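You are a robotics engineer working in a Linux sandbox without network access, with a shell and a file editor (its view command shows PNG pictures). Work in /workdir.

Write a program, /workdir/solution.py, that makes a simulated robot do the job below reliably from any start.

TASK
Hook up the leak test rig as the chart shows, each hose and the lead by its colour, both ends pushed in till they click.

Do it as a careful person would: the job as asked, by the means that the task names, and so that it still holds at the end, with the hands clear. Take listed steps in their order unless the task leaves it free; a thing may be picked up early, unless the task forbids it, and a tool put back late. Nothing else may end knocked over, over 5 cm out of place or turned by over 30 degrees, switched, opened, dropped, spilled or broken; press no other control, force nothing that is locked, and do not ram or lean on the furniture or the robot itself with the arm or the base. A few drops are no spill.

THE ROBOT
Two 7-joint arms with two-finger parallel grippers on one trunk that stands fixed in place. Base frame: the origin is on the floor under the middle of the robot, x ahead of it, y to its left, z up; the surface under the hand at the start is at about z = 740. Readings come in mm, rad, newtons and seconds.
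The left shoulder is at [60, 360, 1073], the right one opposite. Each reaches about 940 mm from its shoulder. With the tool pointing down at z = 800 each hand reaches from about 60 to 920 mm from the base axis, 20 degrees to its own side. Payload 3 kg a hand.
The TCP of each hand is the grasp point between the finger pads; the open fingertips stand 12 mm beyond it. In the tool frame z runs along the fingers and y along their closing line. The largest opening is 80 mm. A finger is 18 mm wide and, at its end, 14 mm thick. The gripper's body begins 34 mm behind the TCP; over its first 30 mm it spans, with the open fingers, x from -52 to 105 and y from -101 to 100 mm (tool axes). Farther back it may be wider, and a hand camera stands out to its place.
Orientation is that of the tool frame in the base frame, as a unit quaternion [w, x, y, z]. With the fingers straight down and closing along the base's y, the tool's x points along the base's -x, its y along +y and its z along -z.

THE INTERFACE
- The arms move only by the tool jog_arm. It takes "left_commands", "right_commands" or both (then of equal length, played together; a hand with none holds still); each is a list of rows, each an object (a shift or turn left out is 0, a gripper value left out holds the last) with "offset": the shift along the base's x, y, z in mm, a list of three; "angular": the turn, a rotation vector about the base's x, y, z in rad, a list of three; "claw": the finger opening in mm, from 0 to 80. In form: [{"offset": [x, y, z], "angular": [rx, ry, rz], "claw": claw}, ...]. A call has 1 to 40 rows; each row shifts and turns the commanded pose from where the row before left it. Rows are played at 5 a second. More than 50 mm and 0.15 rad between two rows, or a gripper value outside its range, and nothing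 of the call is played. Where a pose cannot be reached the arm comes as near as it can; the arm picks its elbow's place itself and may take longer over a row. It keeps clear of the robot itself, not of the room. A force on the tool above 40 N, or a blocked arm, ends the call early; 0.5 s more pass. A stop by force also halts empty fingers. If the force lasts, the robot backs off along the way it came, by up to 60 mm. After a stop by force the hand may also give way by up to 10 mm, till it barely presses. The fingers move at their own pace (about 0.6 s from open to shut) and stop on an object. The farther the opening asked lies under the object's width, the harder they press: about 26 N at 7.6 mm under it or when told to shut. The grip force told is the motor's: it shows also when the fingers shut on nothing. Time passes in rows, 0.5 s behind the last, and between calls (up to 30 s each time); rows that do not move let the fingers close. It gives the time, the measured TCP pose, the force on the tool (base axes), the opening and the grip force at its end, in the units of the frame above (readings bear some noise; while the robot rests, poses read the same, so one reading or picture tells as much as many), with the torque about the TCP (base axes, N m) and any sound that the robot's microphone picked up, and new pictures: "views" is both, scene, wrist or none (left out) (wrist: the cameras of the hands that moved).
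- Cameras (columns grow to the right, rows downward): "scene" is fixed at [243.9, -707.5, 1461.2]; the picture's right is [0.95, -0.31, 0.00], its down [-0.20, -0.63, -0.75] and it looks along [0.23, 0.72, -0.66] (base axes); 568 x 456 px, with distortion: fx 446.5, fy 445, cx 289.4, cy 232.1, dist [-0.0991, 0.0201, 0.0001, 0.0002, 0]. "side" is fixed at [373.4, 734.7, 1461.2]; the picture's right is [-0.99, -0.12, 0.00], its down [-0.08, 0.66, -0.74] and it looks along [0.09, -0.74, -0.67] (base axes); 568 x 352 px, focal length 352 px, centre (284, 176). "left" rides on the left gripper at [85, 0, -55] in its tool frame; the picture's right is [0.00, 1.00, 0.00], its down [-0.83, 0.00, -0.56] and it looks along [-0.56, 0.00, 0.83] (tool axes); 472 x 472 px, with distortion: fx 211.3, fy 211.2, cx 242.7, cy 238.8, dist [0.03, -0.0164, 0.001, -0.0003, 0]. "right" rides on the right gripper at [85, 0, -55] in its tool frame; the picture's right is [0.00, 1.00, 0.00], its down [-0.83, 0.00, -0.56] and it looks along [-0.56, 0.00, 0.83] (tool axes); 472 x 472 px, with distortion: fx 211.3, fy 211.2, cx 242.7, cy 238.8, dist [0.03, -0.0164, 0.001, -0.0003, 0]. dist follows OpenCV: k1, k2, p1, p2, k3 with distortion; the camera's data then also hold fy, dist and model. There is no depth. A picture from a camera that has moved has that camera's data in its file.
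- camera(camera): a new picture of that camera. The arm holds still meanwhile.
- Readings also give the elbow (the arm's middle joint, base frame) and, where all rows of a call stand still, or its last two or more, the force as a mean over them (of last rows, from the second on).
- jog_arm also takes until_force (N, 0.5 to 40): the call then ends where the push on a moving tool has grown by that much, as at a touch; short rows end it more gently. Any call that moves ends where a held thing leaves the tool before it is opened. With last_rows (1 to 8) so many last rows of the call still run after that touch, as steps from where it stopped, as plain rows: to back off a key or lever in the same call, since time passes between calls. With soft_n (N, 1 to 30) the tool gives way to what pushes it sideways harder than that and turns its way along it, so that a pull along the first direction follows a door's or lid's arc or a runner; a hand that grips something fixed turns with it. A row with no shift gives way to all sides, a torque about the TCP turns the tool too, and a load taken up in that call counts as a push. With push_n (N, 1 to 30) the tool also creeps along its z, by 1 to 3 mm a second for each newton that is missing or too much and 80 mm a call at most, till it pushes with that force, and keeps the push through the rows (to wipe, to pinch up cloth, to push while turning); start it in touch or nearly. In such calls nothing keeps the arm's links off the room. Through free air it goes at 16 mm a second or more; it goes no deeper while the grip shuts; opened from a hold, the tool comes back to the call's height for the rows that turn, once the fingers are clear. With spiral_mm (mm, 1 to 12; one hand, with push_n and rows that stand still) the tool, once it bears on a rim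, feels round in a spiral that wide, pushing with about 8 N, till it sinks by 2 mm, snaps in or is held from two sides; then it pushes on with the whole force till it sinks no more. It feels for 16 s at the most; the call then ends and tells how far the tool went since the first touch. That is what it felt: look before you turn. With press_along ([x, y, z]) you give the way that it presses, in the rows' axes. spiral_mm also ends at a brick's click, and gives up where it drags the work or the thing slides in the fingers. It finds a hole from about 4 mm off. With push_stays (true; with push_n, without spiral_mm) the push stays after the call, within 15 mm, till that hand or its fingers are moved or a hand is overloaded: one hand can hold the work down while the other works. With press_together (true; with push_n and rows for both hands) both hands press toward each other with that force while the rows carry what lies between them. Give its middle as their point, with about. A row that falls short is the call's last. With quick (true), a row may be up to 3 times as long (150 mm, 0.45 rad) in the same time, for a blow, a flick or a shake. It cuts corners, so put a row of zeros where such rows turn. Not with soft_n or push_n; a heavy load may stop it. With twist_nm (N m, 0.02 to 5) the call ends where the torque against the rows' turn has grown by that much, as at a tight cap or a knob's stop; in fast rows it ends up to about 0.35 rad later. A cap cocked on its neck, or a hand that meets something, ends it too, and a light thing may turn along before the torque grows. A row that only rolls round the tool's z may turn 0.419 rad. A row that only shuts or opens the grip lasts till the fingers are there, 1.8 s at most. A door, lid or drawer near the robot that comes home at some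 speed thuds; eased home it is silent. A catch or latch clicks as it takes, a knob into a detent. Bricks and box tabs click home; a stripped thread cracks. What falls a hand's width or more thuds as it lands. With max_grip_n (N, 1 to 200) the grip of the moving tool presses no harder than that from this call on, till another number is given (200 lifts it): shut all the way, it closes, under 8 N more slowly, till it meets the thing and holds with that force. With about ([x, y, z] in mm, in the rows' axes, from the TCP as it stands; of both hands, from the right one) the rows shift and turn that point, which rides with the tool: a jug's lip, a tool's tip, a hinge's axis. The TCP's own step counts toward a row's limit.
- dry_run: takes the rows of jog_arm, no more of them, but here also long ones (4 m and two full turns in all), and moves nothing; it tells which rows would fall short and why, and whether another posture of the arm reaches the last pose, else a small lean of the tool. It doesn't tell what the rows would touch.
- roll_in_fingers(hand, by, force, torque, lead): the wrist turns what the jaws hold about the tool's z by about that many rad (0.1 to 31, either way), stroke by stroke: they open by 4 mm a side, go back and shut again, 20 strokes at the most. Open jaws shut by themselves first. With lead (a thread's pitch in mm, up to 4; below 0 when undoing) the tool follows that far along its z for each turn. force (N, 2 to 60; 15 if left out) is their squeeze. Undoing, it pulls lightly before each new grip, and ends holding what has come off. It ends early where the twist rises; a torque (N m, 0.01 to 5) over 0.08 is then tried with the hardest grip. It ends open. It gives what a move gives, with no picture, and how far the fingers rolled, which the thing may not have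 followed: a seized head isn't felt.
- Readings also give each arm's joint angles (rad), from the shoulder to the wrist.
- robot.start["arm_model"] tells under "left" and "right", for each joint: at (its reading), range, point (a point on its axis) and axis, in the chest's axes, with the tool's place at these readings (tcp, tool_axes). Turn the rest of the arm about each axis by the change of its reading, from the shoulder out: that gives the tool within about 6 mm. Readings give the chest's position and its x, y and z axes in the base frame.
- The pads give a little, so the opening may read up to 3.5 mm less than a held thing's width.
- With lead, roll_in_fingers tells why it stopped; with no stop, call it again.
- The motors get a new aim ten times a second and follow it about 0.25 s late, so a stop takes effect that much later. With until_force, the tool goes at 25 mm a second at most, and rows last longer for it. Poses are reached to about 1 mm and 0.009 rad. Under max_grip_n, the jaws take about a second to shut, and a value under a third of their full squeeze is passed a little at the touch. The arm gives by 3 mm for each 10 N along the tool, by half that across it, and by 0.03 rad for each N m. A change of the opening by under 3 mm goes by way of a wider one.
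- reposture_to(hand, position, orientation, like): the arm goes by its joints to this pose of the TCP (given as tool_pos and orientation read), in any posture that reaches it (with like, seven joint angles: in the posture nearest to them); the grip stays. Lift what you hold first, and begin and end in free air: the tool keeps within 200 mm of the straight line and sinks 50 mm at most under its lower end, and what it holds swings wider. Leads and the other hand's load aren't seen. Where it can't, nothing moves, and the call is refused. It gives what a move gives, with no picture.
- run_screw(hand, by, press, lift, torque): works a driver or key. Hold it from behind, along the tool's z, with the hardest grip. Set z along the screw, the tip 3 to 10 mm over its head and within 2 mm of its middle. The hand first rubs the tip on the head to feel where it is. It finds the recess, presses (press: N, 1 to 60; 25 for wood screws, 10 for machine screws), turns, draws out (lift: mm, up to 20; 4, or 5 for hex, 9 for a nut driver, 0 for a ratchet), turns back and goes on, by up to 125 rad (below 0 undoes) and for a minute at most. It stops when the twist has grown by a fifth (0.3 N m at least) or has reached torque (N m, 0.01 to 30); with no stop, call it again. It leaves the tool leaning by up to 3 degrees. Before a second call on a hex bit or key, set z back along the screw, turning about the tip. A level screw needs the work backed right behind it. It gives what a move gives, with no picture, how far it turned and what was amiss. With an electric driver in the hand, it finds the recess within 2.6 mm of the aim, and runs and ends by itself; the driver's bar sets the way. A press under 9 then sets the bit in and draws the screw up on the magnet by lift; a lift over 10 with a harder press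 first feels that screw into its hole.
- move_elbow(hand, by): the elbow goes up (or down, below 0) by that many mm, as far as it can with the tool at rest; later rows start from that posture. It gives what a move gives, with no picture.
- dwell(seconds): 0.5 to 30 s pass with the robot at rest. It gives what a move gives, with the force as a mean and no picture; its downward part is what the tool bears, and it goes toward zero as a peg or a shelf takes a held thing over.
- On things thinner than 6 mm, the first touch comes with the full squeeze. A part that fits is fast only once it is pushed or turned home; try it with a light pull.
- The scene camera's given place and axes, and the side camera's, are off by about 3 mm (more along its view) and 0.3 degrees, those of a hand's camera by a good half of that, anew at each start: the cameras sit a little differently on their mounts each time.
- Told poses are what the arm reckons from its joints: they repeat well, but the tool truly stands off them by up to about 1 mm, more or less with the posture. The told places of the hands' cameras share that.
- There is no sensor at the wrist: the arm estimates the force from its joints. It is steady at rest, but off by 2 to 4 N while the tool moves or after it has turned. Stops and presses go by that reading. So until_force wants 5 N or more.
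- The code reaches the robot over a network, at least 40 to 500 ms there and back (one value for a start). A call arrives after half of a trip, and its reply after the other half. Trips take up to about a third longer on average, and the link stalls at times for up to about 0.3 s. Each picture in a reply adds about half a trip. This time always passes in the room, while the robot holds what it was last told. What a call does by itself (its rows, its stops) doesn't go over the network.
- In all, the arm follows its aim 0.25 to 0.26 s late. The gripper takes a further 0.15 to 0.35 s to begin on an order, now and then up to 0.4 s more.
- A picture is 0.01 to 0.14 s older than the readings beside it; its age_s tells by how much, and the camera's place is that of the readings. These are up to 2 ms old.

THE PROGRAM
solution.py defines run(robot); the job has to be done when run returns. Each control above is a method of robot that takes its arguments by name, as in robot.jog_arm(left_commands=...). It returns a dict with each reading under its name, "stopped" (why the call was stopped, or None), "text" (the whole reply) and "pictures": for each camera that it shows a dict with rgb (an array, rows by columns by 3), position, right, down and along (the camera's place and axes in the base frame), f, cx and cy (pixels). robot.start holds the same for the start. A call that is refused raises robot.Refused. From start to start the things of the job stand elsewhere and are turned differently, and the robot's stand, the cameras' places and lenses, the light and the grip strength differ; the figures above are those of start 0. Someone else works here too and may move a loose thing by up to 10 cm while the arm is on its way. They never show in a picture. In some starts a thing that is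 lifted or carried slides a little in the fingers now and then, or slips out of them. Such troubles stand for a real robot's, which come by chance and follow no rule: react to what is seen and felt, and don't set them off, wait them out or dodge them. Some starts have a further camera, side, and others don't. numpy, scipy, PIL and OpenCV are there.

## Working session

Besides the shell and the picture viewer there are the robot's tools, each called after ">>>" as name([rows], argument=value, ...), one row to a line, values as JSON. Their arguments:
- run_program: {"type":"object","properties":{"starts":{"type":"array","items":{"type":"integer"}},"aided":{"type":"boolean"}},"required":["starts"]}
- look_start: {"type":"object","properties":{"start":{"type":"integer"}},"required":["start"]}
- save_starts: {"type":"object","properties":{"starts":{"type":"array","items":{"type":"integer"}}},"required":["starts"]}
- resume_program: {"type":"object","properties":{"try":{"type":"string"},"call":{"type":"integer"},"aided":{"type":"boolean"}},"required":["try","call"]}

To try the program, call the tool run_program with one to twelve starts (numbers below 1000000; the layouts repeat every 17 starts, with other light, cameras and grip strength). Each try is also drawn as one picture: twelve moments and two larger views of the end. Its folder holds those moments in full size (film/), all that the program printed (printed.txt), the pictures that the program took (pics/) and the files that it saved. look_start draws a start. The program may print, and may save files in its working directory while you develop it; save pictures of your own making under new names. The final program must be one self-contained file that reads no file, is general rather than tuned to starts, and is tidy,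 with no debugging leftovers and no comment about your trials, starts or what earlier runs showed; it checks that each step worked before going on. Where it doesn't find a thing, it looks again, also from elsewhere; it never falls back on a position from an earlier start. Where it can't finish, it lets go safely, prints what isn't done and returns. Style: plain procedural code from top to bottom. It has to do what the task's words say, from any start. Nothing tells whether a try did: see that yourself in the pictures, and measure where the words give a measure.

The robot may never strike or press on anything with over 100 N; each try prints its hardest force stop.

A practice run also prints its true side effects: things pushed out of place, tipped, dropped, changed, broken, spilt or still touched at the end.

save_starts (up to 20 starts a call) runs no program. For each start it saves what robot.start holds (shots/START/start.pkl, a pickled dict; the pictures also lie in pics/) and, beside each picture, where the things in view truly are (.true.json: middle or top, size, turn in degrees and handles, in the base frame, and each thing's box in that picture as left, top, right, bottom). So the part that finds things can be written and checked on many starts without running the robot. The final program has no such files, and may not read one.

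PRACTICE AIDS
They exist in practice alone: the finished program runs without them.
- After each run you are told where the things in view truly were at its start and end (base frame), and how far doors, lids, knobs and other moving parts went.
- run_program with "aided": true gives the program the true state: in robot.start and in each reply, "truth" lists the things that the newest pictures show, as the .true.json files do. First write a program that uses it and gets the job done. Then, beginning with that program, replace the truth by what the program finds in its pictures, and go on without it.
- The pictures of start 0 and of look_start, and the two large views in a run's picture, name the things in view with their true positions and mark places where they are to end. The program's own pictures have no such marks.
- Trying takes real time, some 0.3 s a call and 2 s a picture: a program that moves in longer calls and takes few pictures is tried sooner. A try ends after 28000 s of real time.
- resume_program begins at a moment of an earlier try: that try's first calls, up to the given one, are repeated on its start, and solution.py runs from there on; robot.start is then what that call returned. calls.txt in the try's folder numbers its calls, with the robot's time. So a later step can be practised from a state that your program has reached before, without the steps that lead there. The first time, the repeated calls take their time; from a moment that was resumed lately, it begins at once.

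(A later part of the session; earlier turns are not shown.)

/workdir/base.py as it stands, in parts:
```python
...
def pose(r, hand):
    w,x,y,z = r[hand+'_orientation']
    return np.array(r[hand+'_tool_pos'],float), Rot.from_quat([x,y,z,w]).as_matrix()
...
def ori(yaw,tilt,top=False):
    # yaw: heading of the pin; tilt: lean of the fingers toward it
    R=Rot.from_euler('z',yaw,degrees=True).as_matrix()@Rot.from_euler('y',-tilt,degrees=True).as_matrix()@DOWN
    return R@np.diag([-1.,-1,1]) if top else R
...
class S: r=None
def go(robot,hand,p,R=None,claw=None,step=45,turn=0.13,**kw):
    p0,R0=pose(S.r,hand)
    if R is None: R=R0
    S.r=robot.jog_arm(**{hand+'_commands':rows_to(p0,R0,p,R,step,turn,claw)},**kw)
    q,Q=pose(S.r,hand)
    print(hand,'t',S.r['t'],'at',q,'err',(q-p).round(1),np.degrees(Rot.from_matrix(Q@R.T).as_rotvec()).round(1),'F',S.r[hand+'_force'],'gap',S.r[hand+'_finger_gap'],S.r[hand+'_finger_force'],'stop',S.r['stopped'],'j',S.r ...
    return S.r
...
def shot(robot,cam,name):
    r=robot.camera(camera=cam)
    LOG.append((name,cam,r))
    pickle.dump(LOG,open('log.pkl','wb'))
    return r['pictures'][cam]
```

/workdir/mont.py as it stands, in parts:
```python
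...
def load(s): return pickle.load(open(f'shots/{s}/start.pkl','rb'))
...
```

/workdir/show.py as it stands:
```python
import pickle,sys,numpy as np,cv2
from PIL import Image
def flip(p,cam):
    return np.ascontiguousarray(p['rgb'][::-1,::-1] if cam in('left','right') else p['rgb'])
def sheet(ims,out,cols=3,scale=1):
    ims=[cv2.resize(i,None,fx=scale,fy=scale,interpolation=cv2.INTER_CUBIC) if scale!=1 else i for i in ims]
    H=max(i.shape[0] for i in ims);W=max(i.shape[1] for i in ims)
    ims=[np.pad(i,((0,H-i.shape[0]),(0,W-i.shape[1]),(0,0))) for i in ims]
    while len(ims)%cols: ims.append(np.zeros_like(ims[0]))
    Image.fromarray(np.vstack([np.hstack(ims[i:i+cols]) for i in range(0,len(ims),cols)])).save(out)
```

View /workdir/v/a.png

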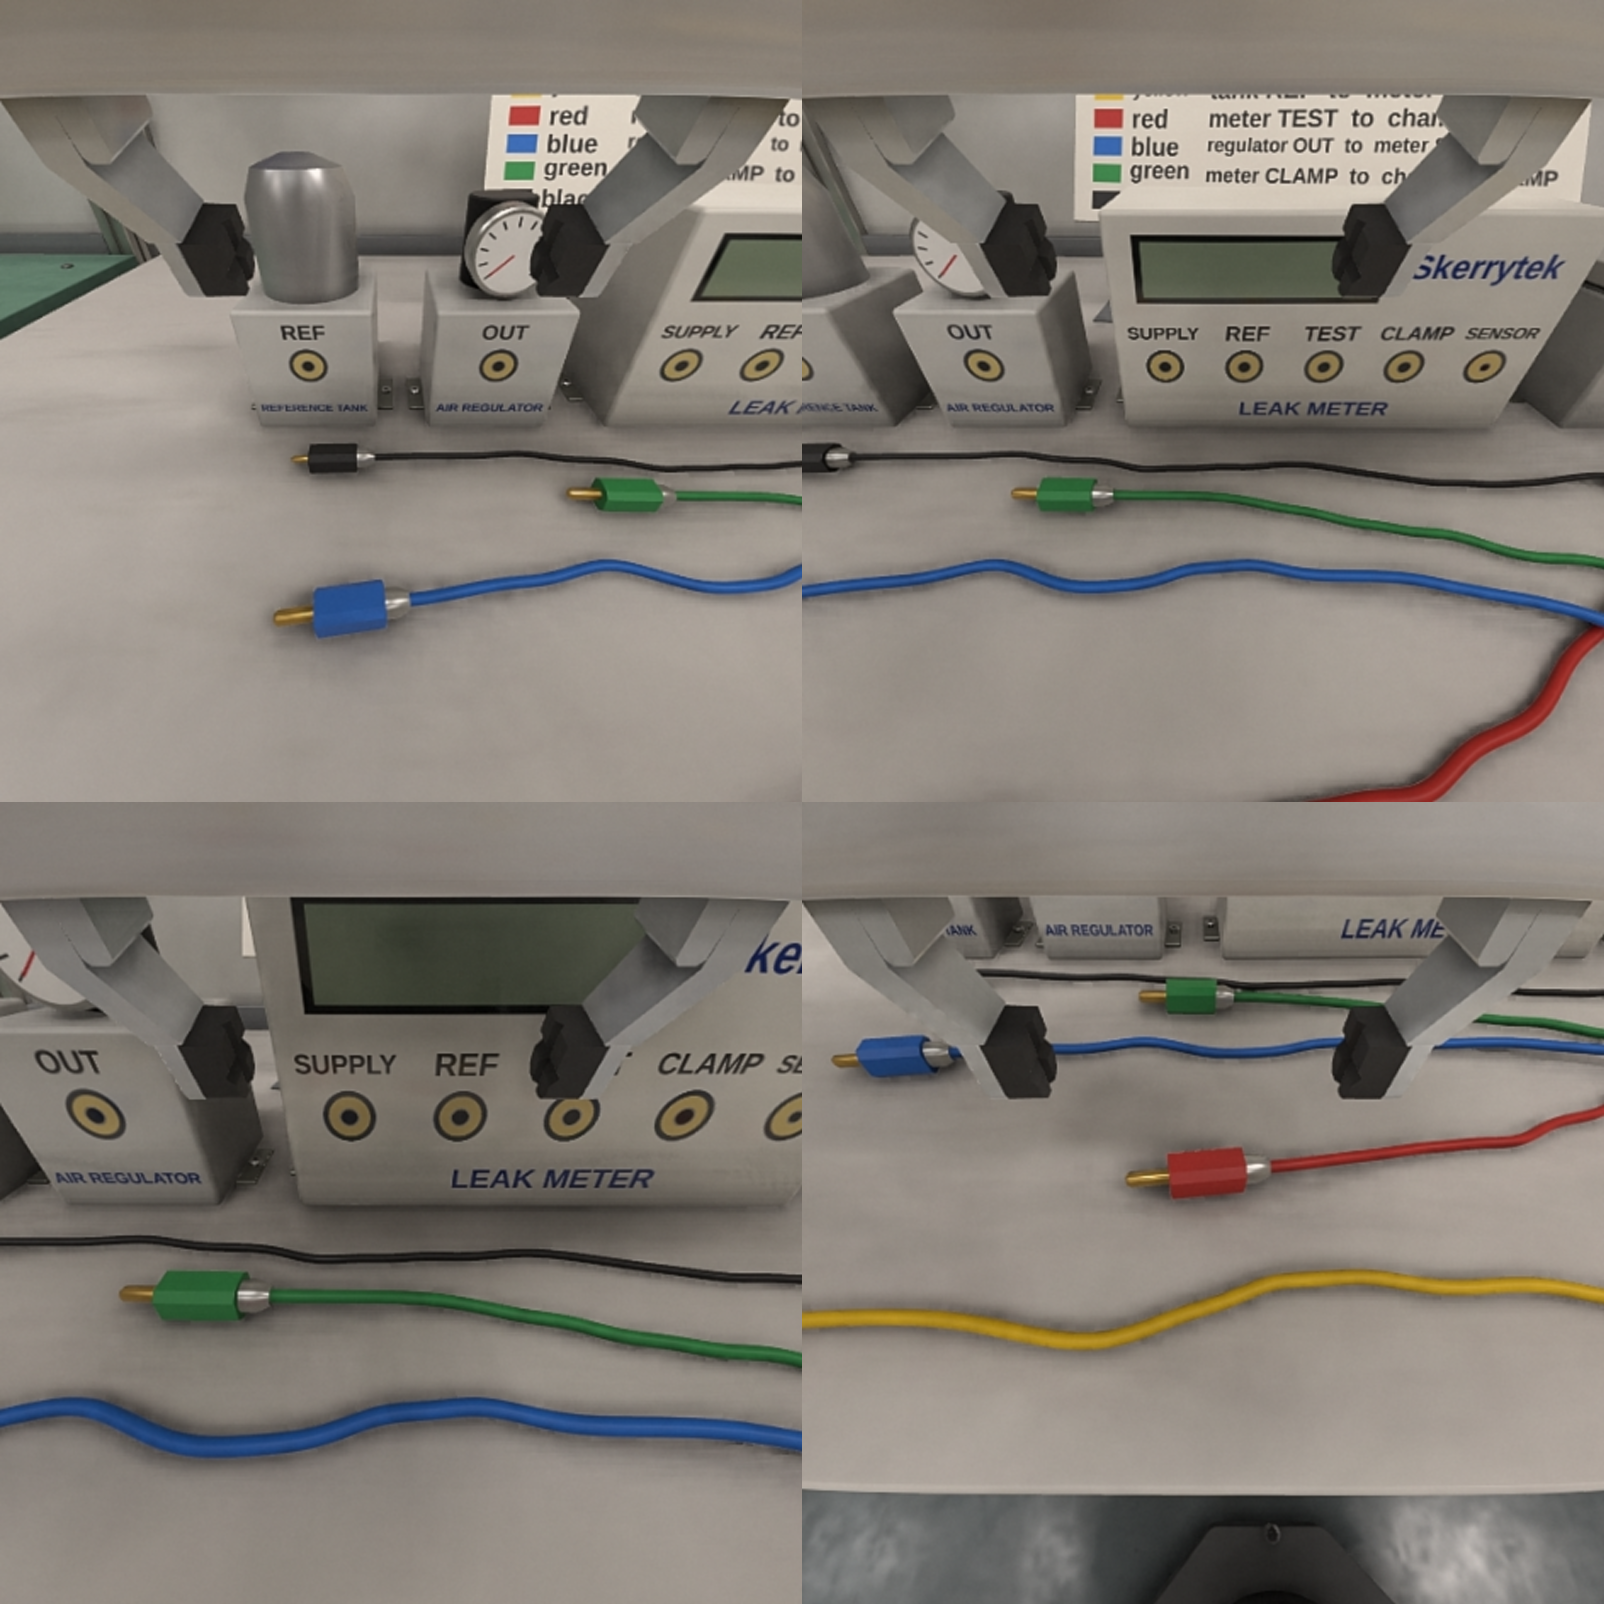

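View /workdir/v/b.png

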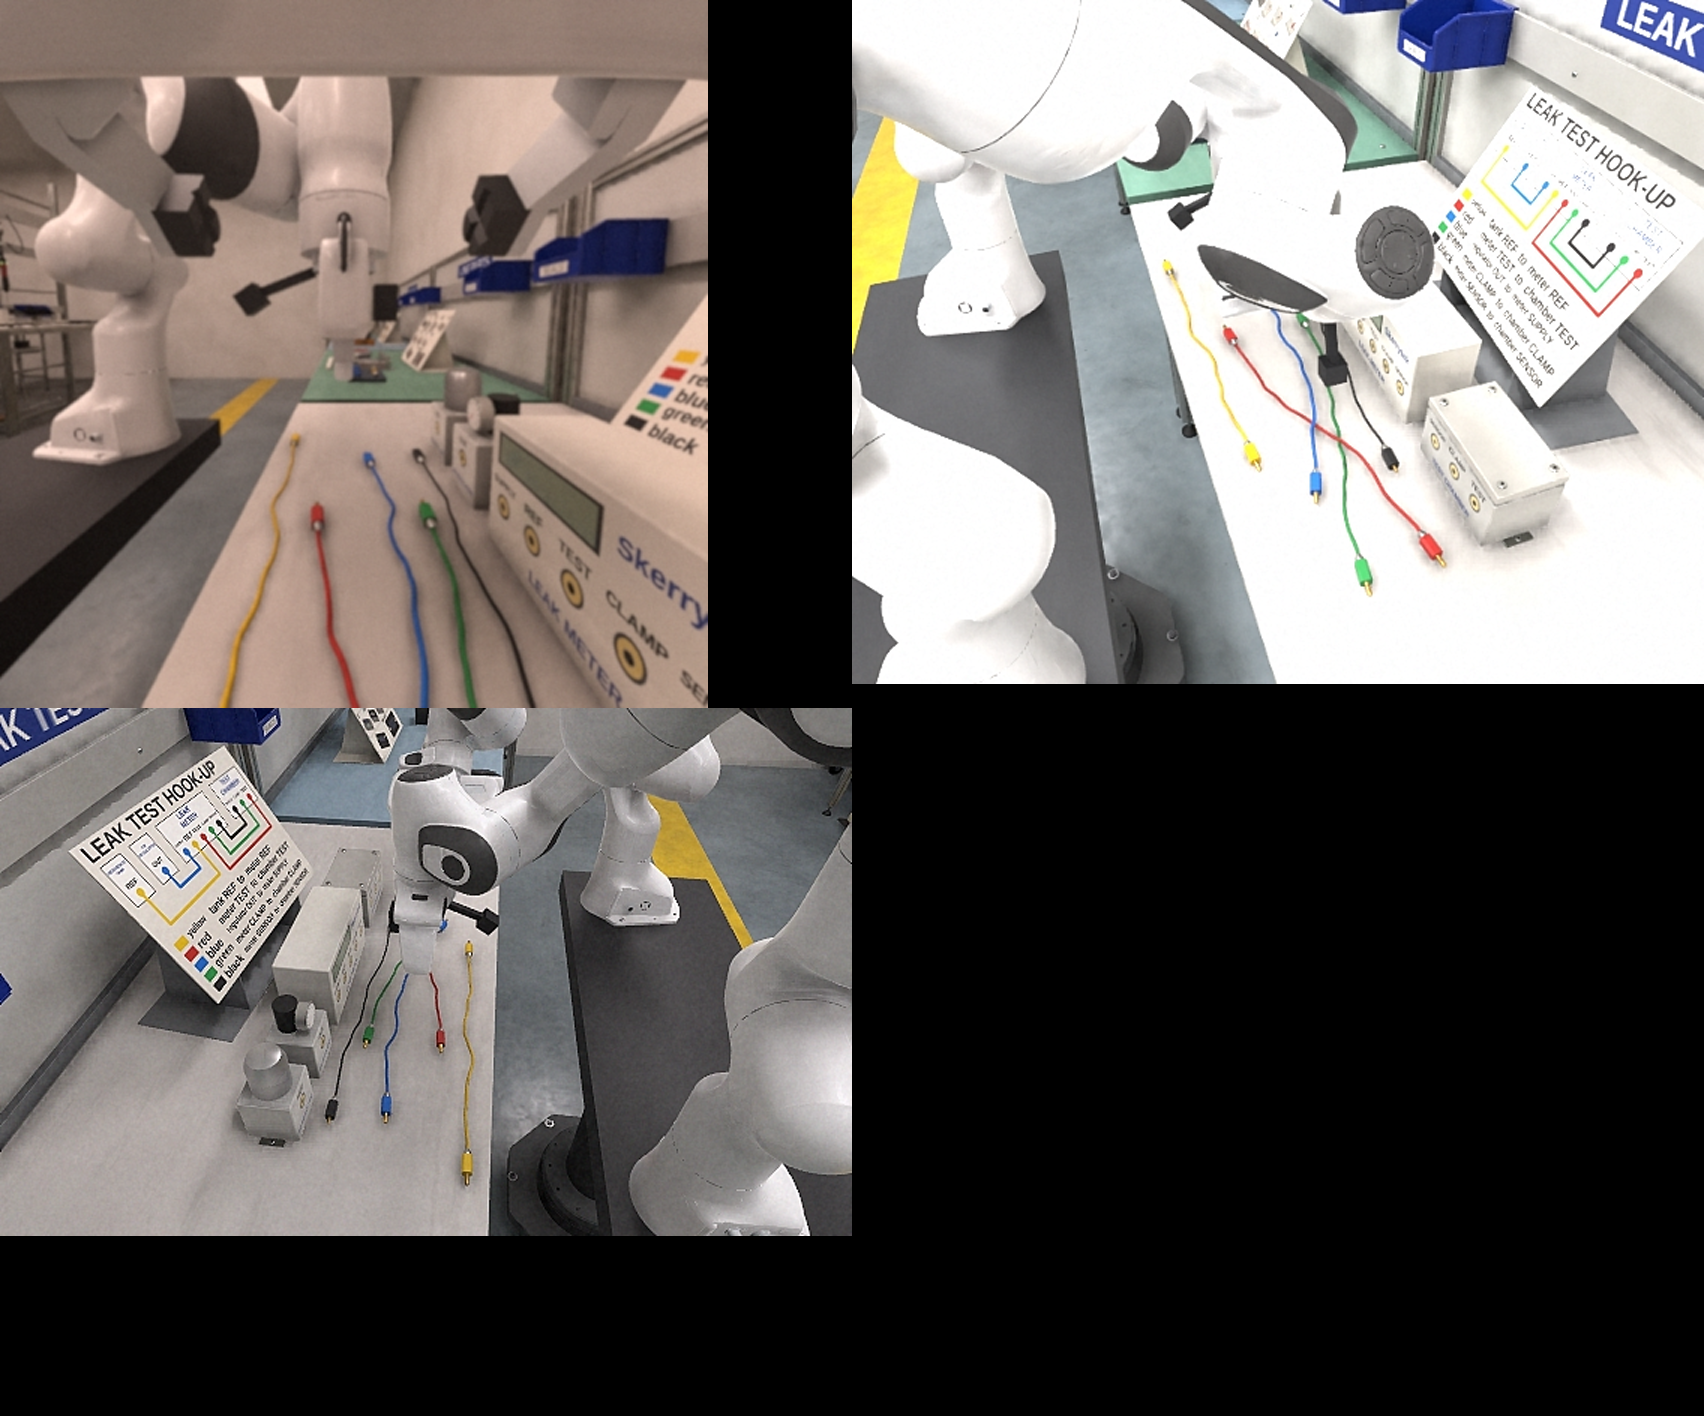

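```bash
cd /workdir; cat > cam.py <<'E'
import numpy as np, cv2
def KD(p):
    K=np.array([[p['f'],0,p['cx']],[0,p.get('fy',p['f']),p['cy']],[0,0,1.]])
    return K,np.array(p.get('dist',np.zeros(5)),float)
def axes(p): return np.array([p['right'],p['down'],p['along']],float)
def project(p,X):
    X=np.asarray(X,float); c=(X-p['position'])@axes(p).T
    x,y=c[...,0]/c[...,2],c[...,1]/c[...,2]
    k1,k2,p1,p2,k3=KD(p)[1]; r2=x*x+y*y; g=1+r2*(k1+r2*(k2+r2*k3))
    u=x*g+2*p1*x*y+p2*(r2+2*x*x); v=y*g+p1*(r2+2*y*y)+2*p2*x*y
    return np.stack([p['f']*u+p['cx'],p.get('fy',p['f'])*v+p['cy']],-1)
def rays(p,uv):
    K,D=KD(p); n=cv2.undistortPoints(np.asarray(uv,float).reshape(-1,1,2),K,D).reshape(-1,2)
    d=np.c_[n,np.ones(len(n))]@axes(p); return d/np.linalg.norm(d,axis=1,keepdims=True)
def tri(ps,uvs):
    A=np.zeros((3,3));b=np.zeros(3)
    for p,uv in zip(ps,uvs):
        d=rays(p,uv)[0];M=np.eye(3)-np.outer(d,d);A+=M;b+=M@p['position']
    return np.linalg.solve(A,b)
def rect(p,o,ax,ay,W,H,s):
    g=np.array(o)+np.arange(W)[None,:,None]*s*np.array(ax)+np.arange(H)[:,None,None]*s*np.array(ay)
    uv=project(p,g).astype(np.float32)
    return cv2.remap(p['rgb'],uv[...,0],uv[...,1],cv2.INTER_CUBIC)
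E
python3 -c "
from show import *
from cam import *
L=pickle.load(open('runs/002_start0/log.pkl','rb'))
P=[r['pictures'][c] for n,c,r in L]
def u(x,y): return [471-(x%802.4)/1.7,471-(y%802.4)/1.7]
print('OUT',tri([P[0],P[2],P[4]],[u(497,366),u(984,366),u(96,1114)]))
print('SUP',tri([P[0],P[2],P[4]],[u(681,366),u(1165,366),u(349,1116)]))
print('REF',tri([P[0],P[2],P[4]],[u(761,366),u(1244,367),u(460,1116)]))
def grid(im,s,o,step=10):
    im=im.copy()
    for k in range(0,im.shape[1],int(step/s)): im[::4,k]=(255,0,255)
    for k in range(0,im.shape[0],int(step/s)): im[k,::4]=(255,0,255)
    return im
x=tri([P[0],P[2],P[4]],[u(681,366),u(1165,366),u(349,1116)])[0]
a=grid(rect(P[1],[x,300,900],[0,-1,0],[0,0,-1],1200,680,.25),.25,0)
b=grid(rect(P[5],[450,170,747.5],[0,-1,0],[-1,0,0],1200,600,.1),.1,0)
c=grid(rect(P[6],[330,99.5,1060],[1,0,0],[0,0,-1],1200,800,.2),.2,0)
Image.fromarray(np.vstack([a,b,c])).save('v/a.png')
"
```

```text
OUT [609.09434306 184.12018587 789.81664296]
SUP [608.1687155   75.42968617 790.19760956]
REF [608.15756356  27.70978498 789.94207484]
```

View /workdir/v/a.png

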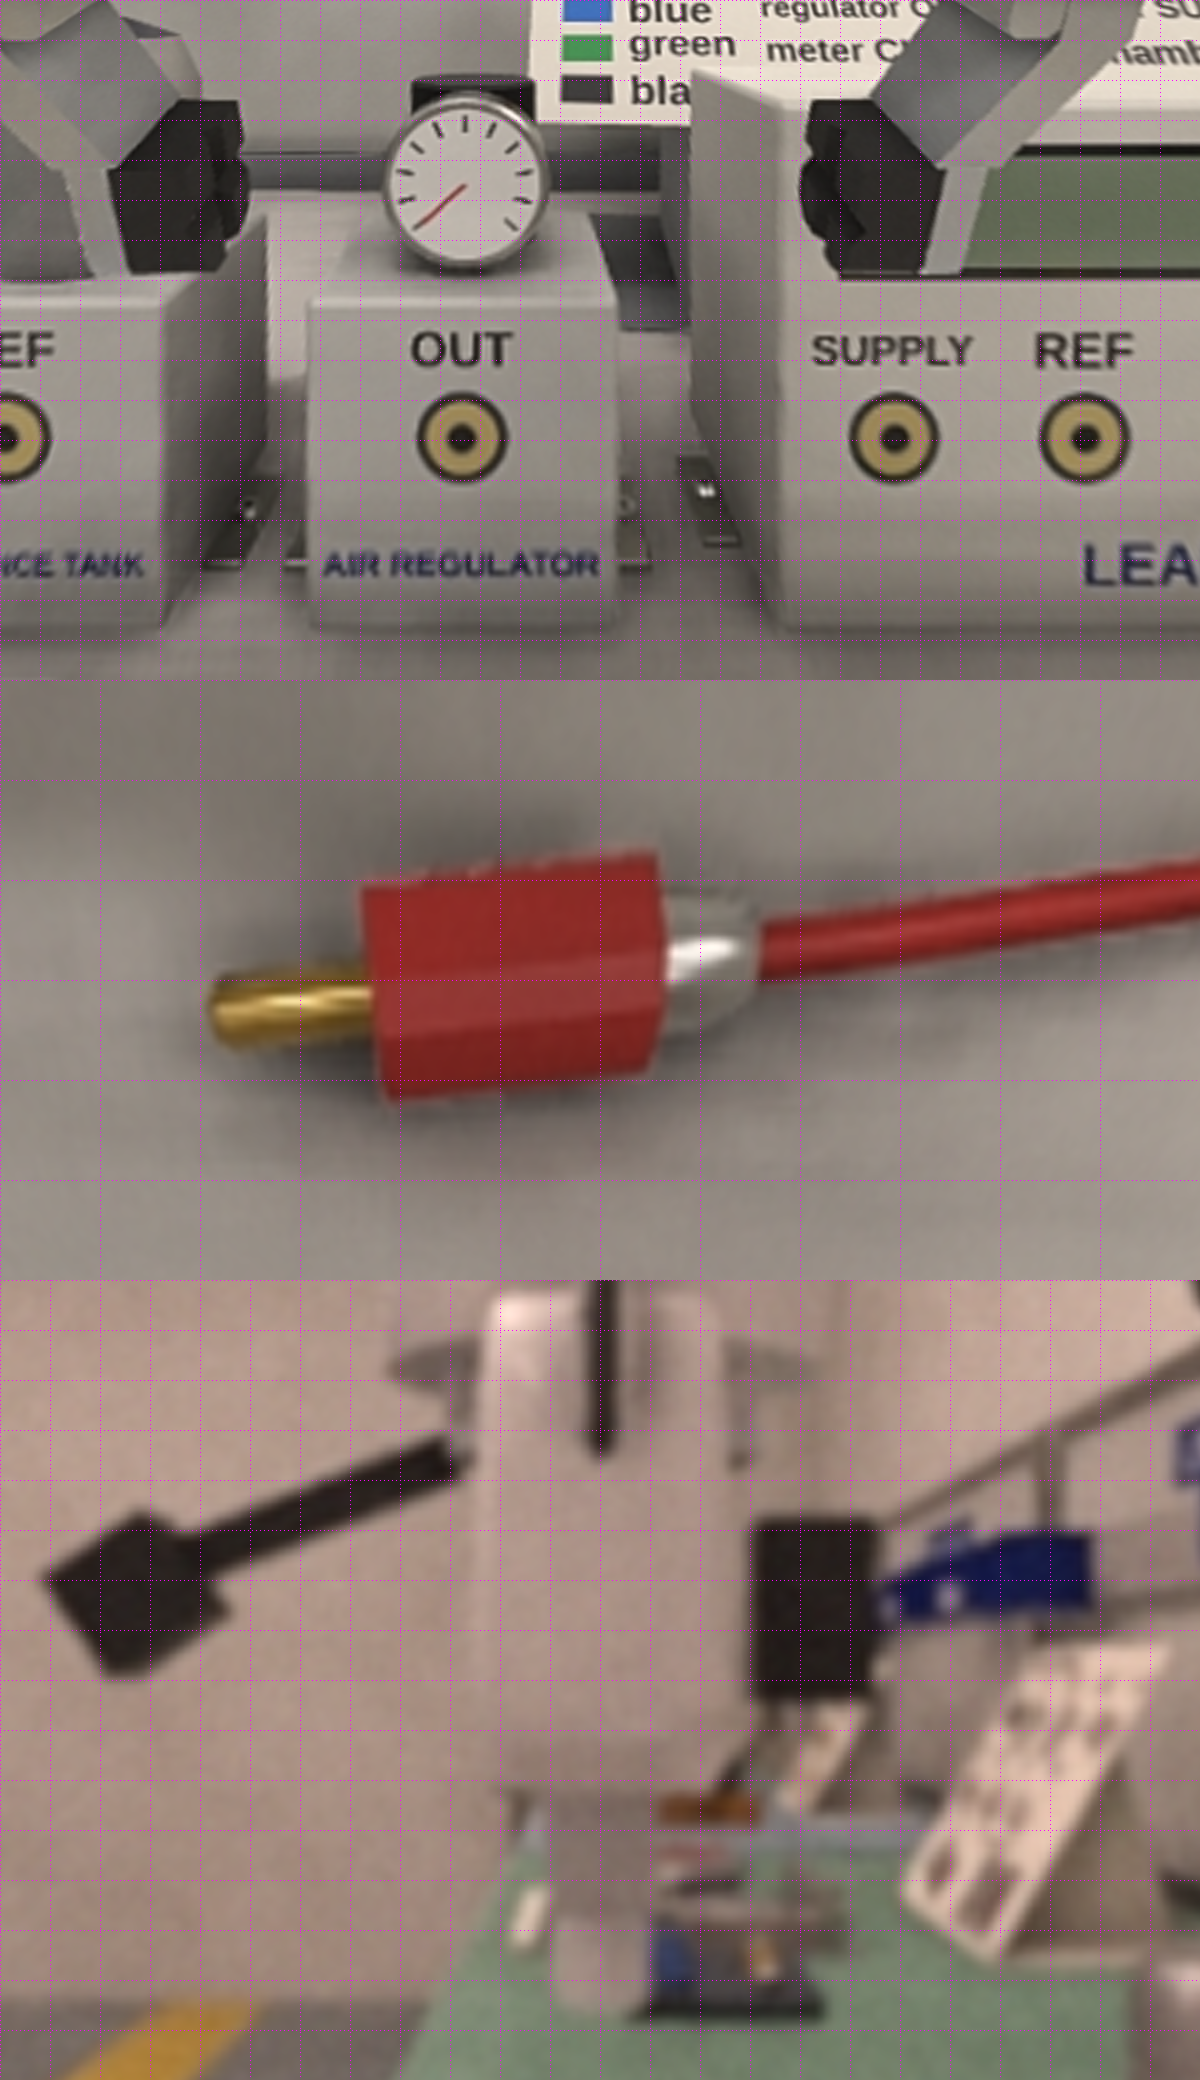

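```bash
cd /workdir; cat > e2.py <<'E'
def run(robot):
    S.r=robot.start
    go(robot,'right',[450,-400,1050],ori(0,0))
    yaw=96.8; a=np.array([np.cos(np.radians(yaw)),np.sin(np.radians(yaw)),0])
    c=np.array([491,270,747.5])-8*a
    R=ori(yaw,35,True)
    go(robot,'left',c+[0,0,200],R,claw=36)
    go(robot,'left',c+[0,0,60],R)
    shot(robot,'left','above')
    go(robot,'left',c+[0,0,20],R)
    go(robot,'left',c+[0,0,0],R,step=2,until_force=6)
    print(S.r['text'])
    p,_=pose(S.r,'left')
    S.r=robot.dwell(seconds=0.5); print(S.r['left_tool_pos'],S.r['left_force'])
    go(robot,'left',p+[0,0,1.5],R)
    shot(robot,'left','down')
    S.r=robot.jog_arm(left_commands=[{'claw':0}])
    print(S.r['text'])
    shot(robot,'left','shut')
    go(robot,'left',c+[0,0,90],R,step=25)
    shot(robot,'left','lifted')
    R=ori(0,35,True)
    go(robot,'left',[609-35-60,184.1,798.5+30],R,step=25)
    shot(robot,'left','before')
    go(robot,'left',[609-35-10,184.1,798.5],R,step=25)
    shot(robot,'left','near')
    go(robot,'right',[500,-100,900],ori(80,40))
    go(robot,'right',[500,30,830],ori(80,40))
    shot(robot,'right','near')
    go(robot,'left',[609-10,184.1,798.5],R,step=2,until_force=8)
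    print(S.r['text'])
    shot(robot,'right','touch')
    shot(robot,'left','touch')
E
cat base.py e2.py > solution.py
```

```text
(no output)
```

>>> run_program(starts=[0])

```text
start 0: the program ran to its end; ended at 34 s after 23 calls; force stops 0; side effects: lk blue a is still touched; picture: runs/003_start0/film.png
truly, at the start (base frame, mm): yellow hose middle [372.0, 108.0, 744.0]; yellow coupling middle [359.0, 353.0, 747.0], turned -64.0 degrees; yellow coupling middle [385.0, -137.0, 747.0], turned -131.0 degrees; red hose middle [486.0, -111.0, 745.0]; red coupling middle [419.0, 123.0, 747.0], turned -144.0 degrees; red coupling middle [550.0, -345.0, 747.0], turned -19.0 degrees; blue hose middle [496.0, 27.0, 745.0]; blue coupling middle [491.0, 270.0, 747.0], turned -59.0 degrees; blue coupling middle [449.0, -211.0, 748.0], turned 71.0 degrees; green hose middle [512.0, -113.0, 744.0]; green coupling middle [548.0, 128.0, 747.0], turned -70.0 degrees; green coupling middle [458.0, -351.0, 747.0], turned -66.0 degrees; black lead middle [572.0, 42.0, 743.0]; black plug middle [575.0, 284.0, 747.0], turned -83.0 degrees; black plug middle [560.0, -200.0, 747.0], turned -80.0 degrees; hook-up chart middle [857.0, -52.0, 920.0], turned -96.0 degrees
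truly, at the end (base frame, mm): yellow hose middle [372.0, 108.0, 744.0]; yellow coupling middle [359.0, 353.0, 747.0], turned -64.0 degrees; yellow coupling middle [385.0, -137.0, 747.0], turned -131.0 degrees; red hose middle [488.0, -110.0, 745.0]; red coupling middle [418.0, 124.0, 747.0], turned -110.0 degrees; red coupling middle [550.0, -346.0, 747.0], turned -30.0 degrees; blue hose middle [463.0, 25.0, 756.0]; blue coupling middle [594.0, 185.0, 790.0], turned -140.0 degrees; blue coupling middle [459.0, -208.0, 747.0], turned 4.0 degrees; green hose middle [512.0, -113.0, 744.0]; green coupling middle [548.0, 128.0, 747.0], turned -70.0 degrees; green coupling middle [458.0, -351.0, 747.0], turned -66.0 degrees; black lead middle [572.0, 42.0, 743.0]; black plug middle [575.0, 284.0, 747.0], turned -83.0 degrees; black plug middle [560.0, -200.0, 747.0], turned -80.0 degrees; hook-up chart middle [857.0, -52.0, 920.0], turned -96.0 degrees
, 1.21]
right_wrist_torque: [-0.17, -0.1, 0.07]
right_finger_gap: 80.0
right_finger_force: 0.1
right_joint angles: [-0.003, -0.456, -0.096, 2.59, -0.049, 1.005, -0.061]
right_elbow: [-5.0, -368.1, 1393.1]
left joints allow a turn about the tool's z of: [3.316, -3.665]
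chest position: [-0.1, -0.1, 1072.9]
chest axes: [[1.0, 0.0, 0.0], [0.0, 1.0, 0.0], [0.0, 0.0, 1.0]]
left t 16.9 at [491.5 262.2 837.7] err [-0.4  0.1  0.2] [ 0.1  0.  -0.3] F [-0.5, -0.4, -2.4] gap 14.5 26.1 stop None j [0.234, 0.302, 0.152, 2.351, -0.723, 0.962, -0.506]
left t 20.7 at [513.8 184.5 828.3] err [-0.2  0.4 -0.2] [-0.2 -0.2  0.3] F [-2.0, -2.7, 0.7] gap 14.5 26.2 stop None j [0.18, 0.304, 0.124, 2.403, -2.234, 0.257, -0.661]
left t 22.6 at [564.1 183.5 798.8] err [ 0.1 -0.6  0.3] [ 0.   0.3 -0.1] F [-1.5, -0.1, -0.4] gap 14.5 25.7 stop None j [0.161, 0.473, 0.108, 2.224, -2.238, 0.237, -0.707]
right t 26.2 at [500.8 -99.8 899.9] err [ 0.8  0.2 -0.1] [0.  0.2 0. ] F [-1.6, -1.5, 2.8] gap 80.0 0.1 stop None j [0.834, 0.148, -0.37, 2.447, 1.459, 0.593, -2.204]
right t 28.6 at [500.3  29.5 830. ] err [ 0.3 -0.5  0. ] [-0.1 -0.1  0.1] F [-0.8, 0.1, 0.8] gap 80.0 0.1 stop None j [0.946, 0.475, -0.243, 2.168, 1.758, 0.508, -2.258]
left t 32.6 at [586.2 184.9 799. ] err [-12.8   0.8   0.5] [0.1 0.4 0.1] F [0.3, 3.0, 0.7] gap 14.5 26.2 stop stopped in row 14 (left hand): the force on the tool changed by as much as was asked; the commanded pose now lies on the row's line, as far along as the tool got j [0.168, 0.508, 0.08, 2.161, -2.18, 0.208, -0.775]
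t: 32.6
left_tool_pos: [586.2, 184.9, 799.0]
left_orientation: [-0.001, 0.955, 0.001, 0.297]
left_force: [0.3, 3.0, 0.7]
left_wrist_torque: [-0.11, 0.16, 0.12]
left_finger_gap: 14.5
left_finger_force: 26.2
left_joint angles: [0.168, 0.508, 0.08, 2.161, -2.18, 0.208, -0.775]
left_elbow: [281.2, 316.0, 1308.9]
right_tool_pos: [500.3, 29.6, 830.0]
right_orientation: [0.262, -0.605, 0.719, 0.219]
right_force: [-0.8, -0.1, 1.4]
right_wrist_torque: [0.58, -0.58, 0.01]
right_finger_gap: 80.0
right_finger_force: 0.0
right_joint angles: [0.946, 0.475, -0.243, 2.168, 1.758, 0.506, -2.258]
right_elbow: [202.0, -196.1, 1317.1]
left joints allow a turn about the tool's z of: [3.84, -3.84]
chest position: [-0.1, -0.1, 1072.9]
chest axes: [[1.0, 0.0, 0.0], [0.0, 1.0, -0.0001], [0.0, 0.0001, 1.0]]
stopped in row 14 (left hand): the force on the tool changed by as much as was asked; the commanded pose now lies on the row's line, as far along as the tool got
```

```bash
cd /workdir; grep -E "^left t|^\[|stopped|sound|click" runs/003_start0/printed.txt | cut -c1-260; cat > v.py <<'E'
from show import *
import sys,glob
run=sorted(glob.glob('runs/%s*'%sys.argv[1]))[-1]
L=pickle.load(open(run+'/log.pkl','rb'))
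idx=eval(sys.argv[2]) if len(sys.argv)>2 else range(len(L))
ims=[]
for i in idx:
    n,c,r=L[i]; im=r['pictures'][c]['rgb'].copy(); cv2.putText(im,f'{i} {n}',(5,20),0,.6,(255,0,255),2); ims.append(im)
sheet(ims,'v/a.png',int(sys.argv[3]) if len(sys.argv)>3 else 3,float(sys.argv[4]) if len(sys.argv)>4 else 1)
E
python3 v.py 003
```

```text
left t 5.1 at [491.3 261.1 947.9] err [-0.6 -1.   0.4] [-0.2  0.1 -0.1] F [0.1, -1.1, 2.4] gap 36.0 0.2 stop None j [0.232, 0.051, 0.182, 2.351, -0.579, 1.15, -0.688]
left t 6.7 at [492.  262.5 807.3] err [ 0.1  0.4 -0.2] [ 0.4 -0.   0.1] F [0.2, -2.2, 3.8] gap 36.0 0.1 stop None j [0.243, 0.384, 0.134, 2.328, -0.763, 0.925, -0.452]
left t 8.1 at [492.4 261.4 768.2] err [ 0.5 -0.7  0.7] [ 0.1 -0.1 -0. ] F [0.6, -1.9, 3.5] gap 36.0 0.1 stop None j [0.255, 0.489, 0.113, 2.293, -0.815, 0.869, -0.391]
left t 10.7 at [492.7 262.1 755.3] err [0.8 0.  7.8] [-0.1 -0.  -0.1] F [-2.0, 1.2, 0.3] gap 36.0 0.1 stop stopped in row 9 (left hand): the force on the tool changed by as much as was asked; the commanded pose now lies on the row's line, as far along as the t
stopped in row 9 (left hand): the force on the tool changed by as much as was asked; the commanded pose now lies on the row's line, as far along as the tool got
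[492.7, 262.2, 755.3] [-1.8, 1.1, 0.4]
left t 13.0 at [492.6 262.6 756.8] err [-0.1  0.5  0. ] [-0.2  0.   0.1] F [-1.9, 1.3, 0.3] gap 36.0 0.0 stop None j [0.253, 0.517, 0.106, 2.285, -0.827, 0.848, -0.38]
left t 16.9 at [491.5 262.2 837.7] err [-0.4  0.1  0.2] [ 0.1  0.  -0.3] F [-0.5, -0.4, -2.4] gap 14.5 26.1 stop None j [0.234, 0.302, 0.152, 2.351, -0.723, 0.962, -0.506]
left t 20.7 at [513.8 184.5 828.3] err [-0.2  0.4 -0.2] [-0.2 -0.2  0.3] F [-2.0, -2.7, 0.7] gap 14.5 26.2 stop None j [0.18, 0.304, 0.124, 2.403, -2.234, 0.257, -0.661]
left t 22.6 at [564.1 183.5 798.8] err [ 0.1 -0.6  0.3] [ 0.   0.3 -0.1] F [-1.5, -0.1, -0.4] gap 14.5 25.7 stop None j [0.161, 0.473, 0.108, 2.224, -2.238, 0.237, -0.707]
left t 32.6 at [586.2 184.9 799. ] err [-12.8   0.8   0.5] [0.1 0.4 0.1] F [0.3, 3.0, 0.7] gap 14.5 26.2 stop stopped in row 14 (left hand): the force on the tool changed by as much as was asked; the commanded pose now lies on the row's line, as far along as t
stopped in row 14 (left hand): the force on the tool changed by as much as was asked; the commanded pose now lies on the row's line, as far along as the tool got
```

View /workdir/v/a.png

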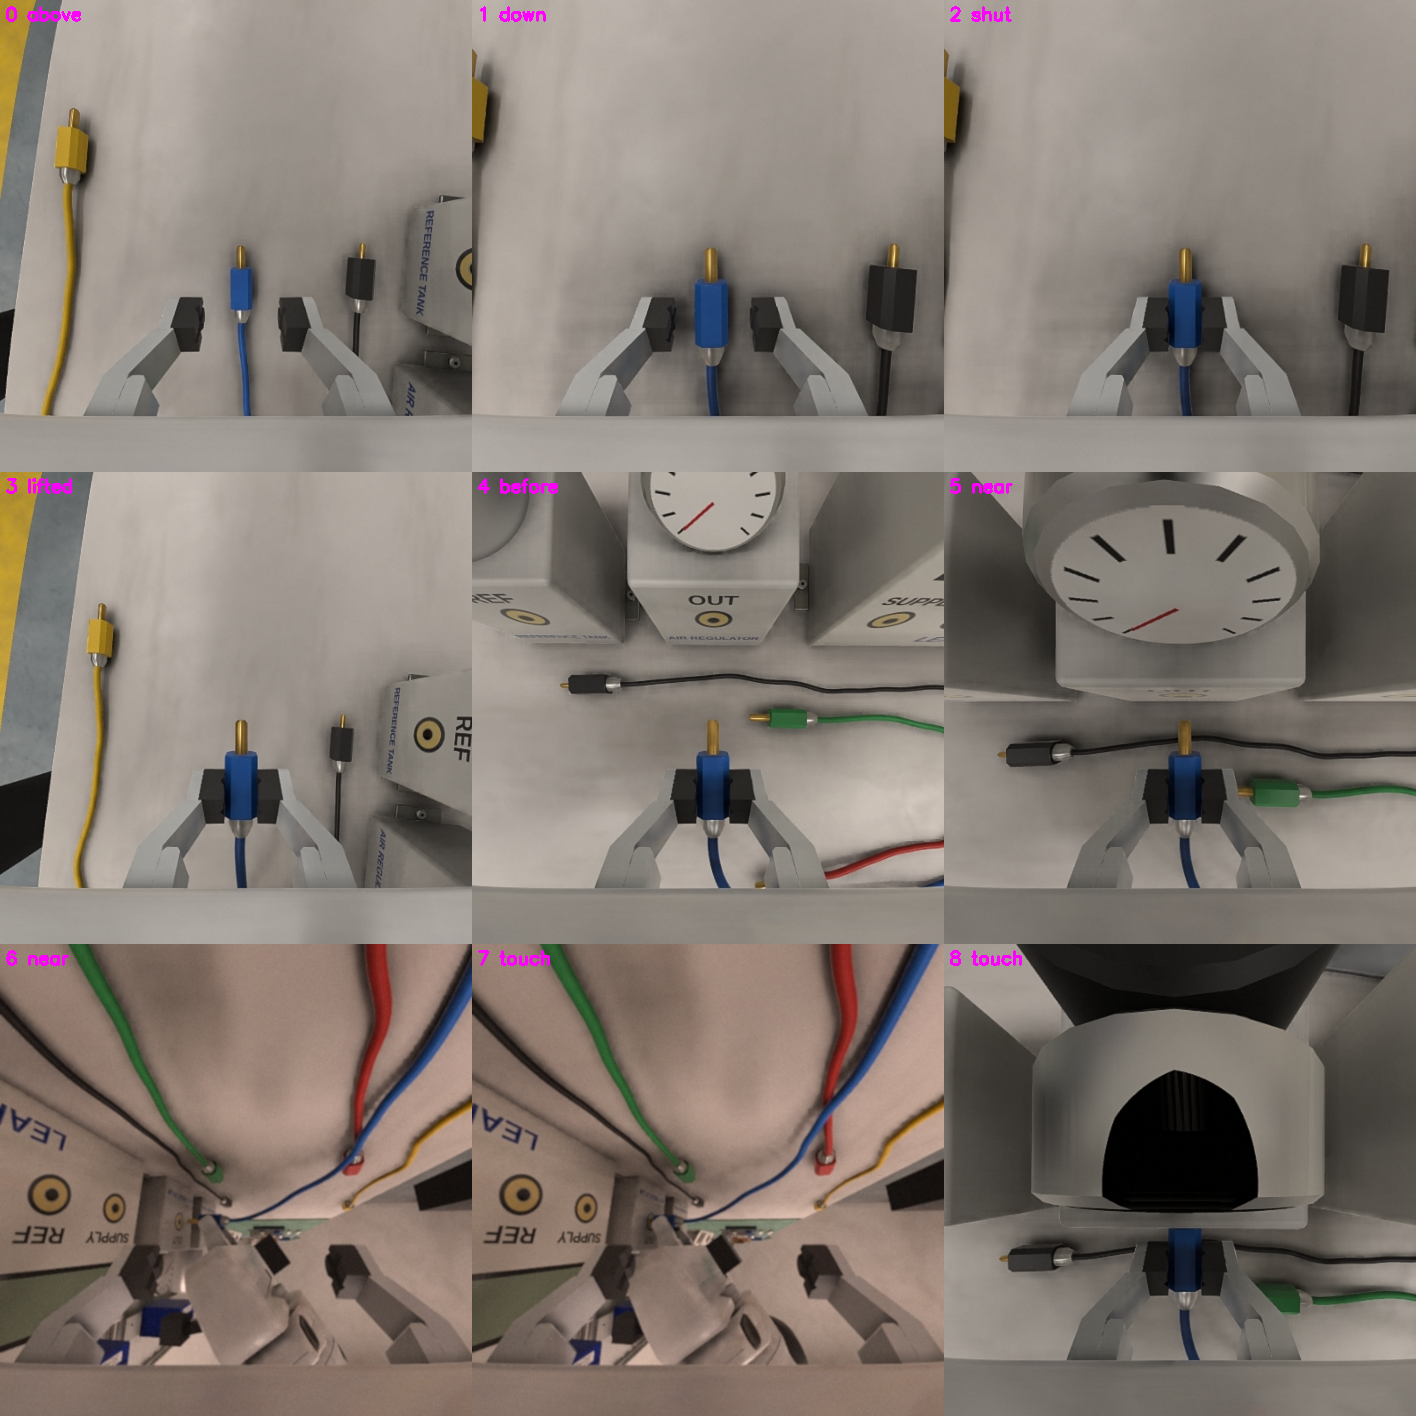

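```bash
cd /workdir; tail -8 runs/003_start0/calls.txt; cat > e3.py <<'E'
def brief(r):
    print({k:v for k,v in r.items() if k not in('text','pictures') and not k.startswith(('right','chest')) and 'joint' not in k and 'elbow' not in k})
def run(robot):
    S.r=robot.dwell(seconds=0.5)
    for i in range(6):
        S.r=robot.jog_arm(left_commands=[{'offset':[1.5,0,0]}]+[{'offset':[0,0,0]}]*2)
        brief(S.r)
    print(S.r['text'])
    shot(robot,'right','in')
    for i in range(8):
        S.r=robot.jog_arm(left_commands=[{'offset':[-1.5,0,0]}]+[{'offset':[0,0,0]}]*2)
        brief(S.r)
    shot(robot,'right','pulled')
    shot(robot,'left','pulled')
E
cat base.py e3.py > solution.py; python3 -c "
from show import *
from cam import *
L=pickle.load(open('runs/002_start0/log.pkl','rb'))
P=[r['pictures'][c] for n,c,r in L]
def u(x,y): return [471-(x%802.4)/1.7,471-(y%802.4)/1.7]
print('gauge centre',tri([P[0],P[2]],[u(514,255),u(955,256)]))
for x in (612,620,640,648):
  for n,q in (('tanktop',u(300,152)),('gaugetop',u(515,201)),('knob',u(500,190))):
    d=rays(P[0],q)[0];print(n,(P[0]['position']+d*(x-P[0]['position'][0])/d[0]).round(1))
"
```

```text
16 22.6 s jog_arm
17 22.9 s camera
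18 26.2 s jog_arm
19 28.6 s jog_arm
20 28.9 s camera
21 32.6 s jog_arm
22 32.9 s camera
23 33.3 s camera
gauge centre [619.23530637 183.78613087 850.70776277]
tanktop [612.  288.1 895.6]
gaugetop [612.  190.8 876.6]
knob [612.  198.6 881.1]
tanktop [620.  289.7 895.3]
gaugetop [620.  188.3 875.5]
knob [620.  196.4 880.2]
tanktop [640.  293.7 894.5]
gaugetop [640.  182.1 872.7]
knob [640.  191.  877.9]
tanktop [648.  295.3 894.2]
gaugetop [648.  179.6 871.6]
knob [648.  188.8 877. ]
```

>>> resume_program(try="003_start0", call=21)

```text
start 0: the program ran to its end; ended at 55 s after 18 calls; force stops 0; side effects: lk blue a is still touched; picture: runs/004_start0/film.png
truly, at the start (base frame, mm): yellow hose middle [372.0, 108.0, 744.0]; yellow coupling middle [359.0, 353.0, 747.0], turned -64.0 degrees; yellow coupling middle [385.0, -137.0, 747.0], turned -131.0 degrees; red hose middle [486.0, -111.0, 745.0]; red coupling middle [419.0, 123.0, 747.0], turned -144.0 degrees; red coupling middle [550.0, -345.0, 747.0], turned -19.0 degrees; blue hose middle [496.0, 27.0, 745.0]; blue coupling middle [491.0, 270.0, 747.0], turned -59.0 degrees; blue coupling middle [449.0, -211.0, 748.0], turned 71.0 degrees; green hose middle [512.0, -113.0, 744.0]; green coupling middle [548.0, 128.0, 747.0], turned -70.0 degrees; green coupling middle [458.0, -351.0, 747.0], turned -66.0 degrees; black lead middle [572.0, 42.0, 743.0]; black plug middle [575.0, 284.0, 747.0], turned -83.0 degrees; black plug middle [560.0, -200.0, 747.0], turned -80.0 degrees; hook-up chart middle [857.0, -52.0, 920.0], turned -96.0 degrees
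truly, at the end (base frame, mm): yellow hose middle [372.0, 108.0, 744.0]; yellow coupling middle [359.0, 353.0, 747.0], turned -64.0 degrees; yellow coupling middle [385.0, -137.0, 747.0], turned -131.0 degrees; red hose middle [488.0, -110.0, 745.0]; red coupling middle [418.0, 124.0, 747.0], turned -116.0 degrees; red coupling middle [550.0, -346.0, 747.0], turned -31.0 degrees; blue hose middle [462.0, 26.0, 756.0]; blue coupling middle [592.0, 185.0, 790.0], turned -173.0 degrees; blue coupling middle [459.0, -207.0, 747.0], turned 8.0 degrees; green hose middle [512.0, -113.0, 744.0]; green coupling middle [548.0, 128.0, 747.0], turned -70.0 degrees; green coupling middle [458.0, -351.0, 747.0], turned -66.0 degrees; black lead middle [572.0, 42.0, 743.0]; black plug middle [575.0, 284.0, 747.0], turned -83.0 degrees; black plug middle [560.0, -200.0, 747.0], turned -80.0 degrees; hook-up chart middle [857.0, -52.0, 920.0], turned -96.0 degrees
.258]
right_elbow: [202.0, -195.9, 1317.0]
left joints allow a turn about the tool's z of: [3.84, -3.84]
chest position: [-0.3, 0.0, 1072.9]
chest axes: [[1.0, 0.0, 0.0002], [0.0, 1.0, -0.0001], [-0.0002, 0.0001, 1.0]]
heard: snap
{'stopped': None, 't': 44.1, 'left_tool_pos': [591.3, 184.9, 798.9], 'left_orientation': [0.0, 0.954, -0.001, 0.301], 'left_force': [-5.4, 4.4, 1.3], 'left_mean force': [-5.48, 4.45, 1.33], 'left_wrist_torque': [0.04, 0.24, 0.06], 'left_finger_gap': 14.5, 'left_finger_force': 26.4}
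{'stopped': None, 't': 45.5, 'left_tool_pos': [591.3, 184.9, 798.9], 'left_orientation': [-0.001, 0.954, -0.001, 0.301], 'left_force': [-2.5, 5.0, 0.9], 'left_mean force': [-2.43, 5.09, 0.95], 'left_wrist_torque': [0.05, 0.28, 0.11], 'left_finger_gap': 14.5, 'left_finger_force': 25.8}
{'stopped': None, 't': 46.9, 'left_tool_pos': [591.3, 184.9, 798.9], 'left_orientation': [-0.001, 0.953, -0.001, 0.302], 'left_force': [0.0, 4.4, 0.5], 'left_mean force': [-0.1, 4.34, 0.54], 'left_wrist_torque': [0.04, 0.27, 0.06], 'left_finger_gap': 14.5, 'left_finger_force': 26.1}
{'stopped': None, 't': 48.3, 'left_tool_pos': [591.2, 184.9, 798.8], 'left_orientation': [-0.001, 0.953, -0.001, 0.303], 'left_force': [4.9, 4.4, -0.4], 'left_mean force': [4.87, 4.35, -0.36], 'left_wrist_torque': [-0.03, 0.23, 0.07], 'left_finger_gap': 14.5, 'left_finger_force': 26.2}
{'stopped': None, 't': 49.7, 'left_tool_pos': [591.2, 184.9, 798.8], 'left_orientation': [-0.001, 0.953, -0.001, 0.303], 'left_force': [7.3, 3.4, -1.0], 'left_mean force': [7.27, 3.51, -1.07], 'left_wrist_torque': [-0.03, 0.22, 0.0], 'left_finger_gap': 14.5, 'left_finger_force': 26.1}
{'stopped': None, 't': 51.1, 'left_tool_pos': [589.4, 184.8, 798.7], 'left_orientation': [0.0, 0.953, 0.0, 0.303], 'left_force': [7.5, 3.5, -0.4], 'left_mean force': [7.85, 3.51, -0.48], 'left_wrist_torque': [-0.01, 0.15, -0.13], 'left_finger_gap': 14.5, 'left_finger_force': 26.0}
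{'stopped': None, 't': 52.5, 'left_tool_pos': [588.2, 184.8, 798.7], 'left_orientation': [0.0, 0.953, -0.001, 0.304], 'left_force': [8.5, 2.2, -0.4], 'left_mean force': [8.55, 2.26, -0.44], 'left_wrist_torque': [0.04, 0.22, -0.08], 'left_finger_gap': 14.5, 'left_finger_force': 25.6}
{'stopped': None, 't': 53.9, 'left_tool_pos': [583.8, 184.8, 798.6], 'left_orientation': [0.0, 0.953, 0.0, 0.302], 'left_force': [2.2, 3.3, 0.7], 'left_mean force': [2.48, 3.11, 0.66], 'left_wrist_torque': [0.15, 0.13, 0.1], 'left_finger_gap': 14.5, 'left_finger_force': 25.9}
```

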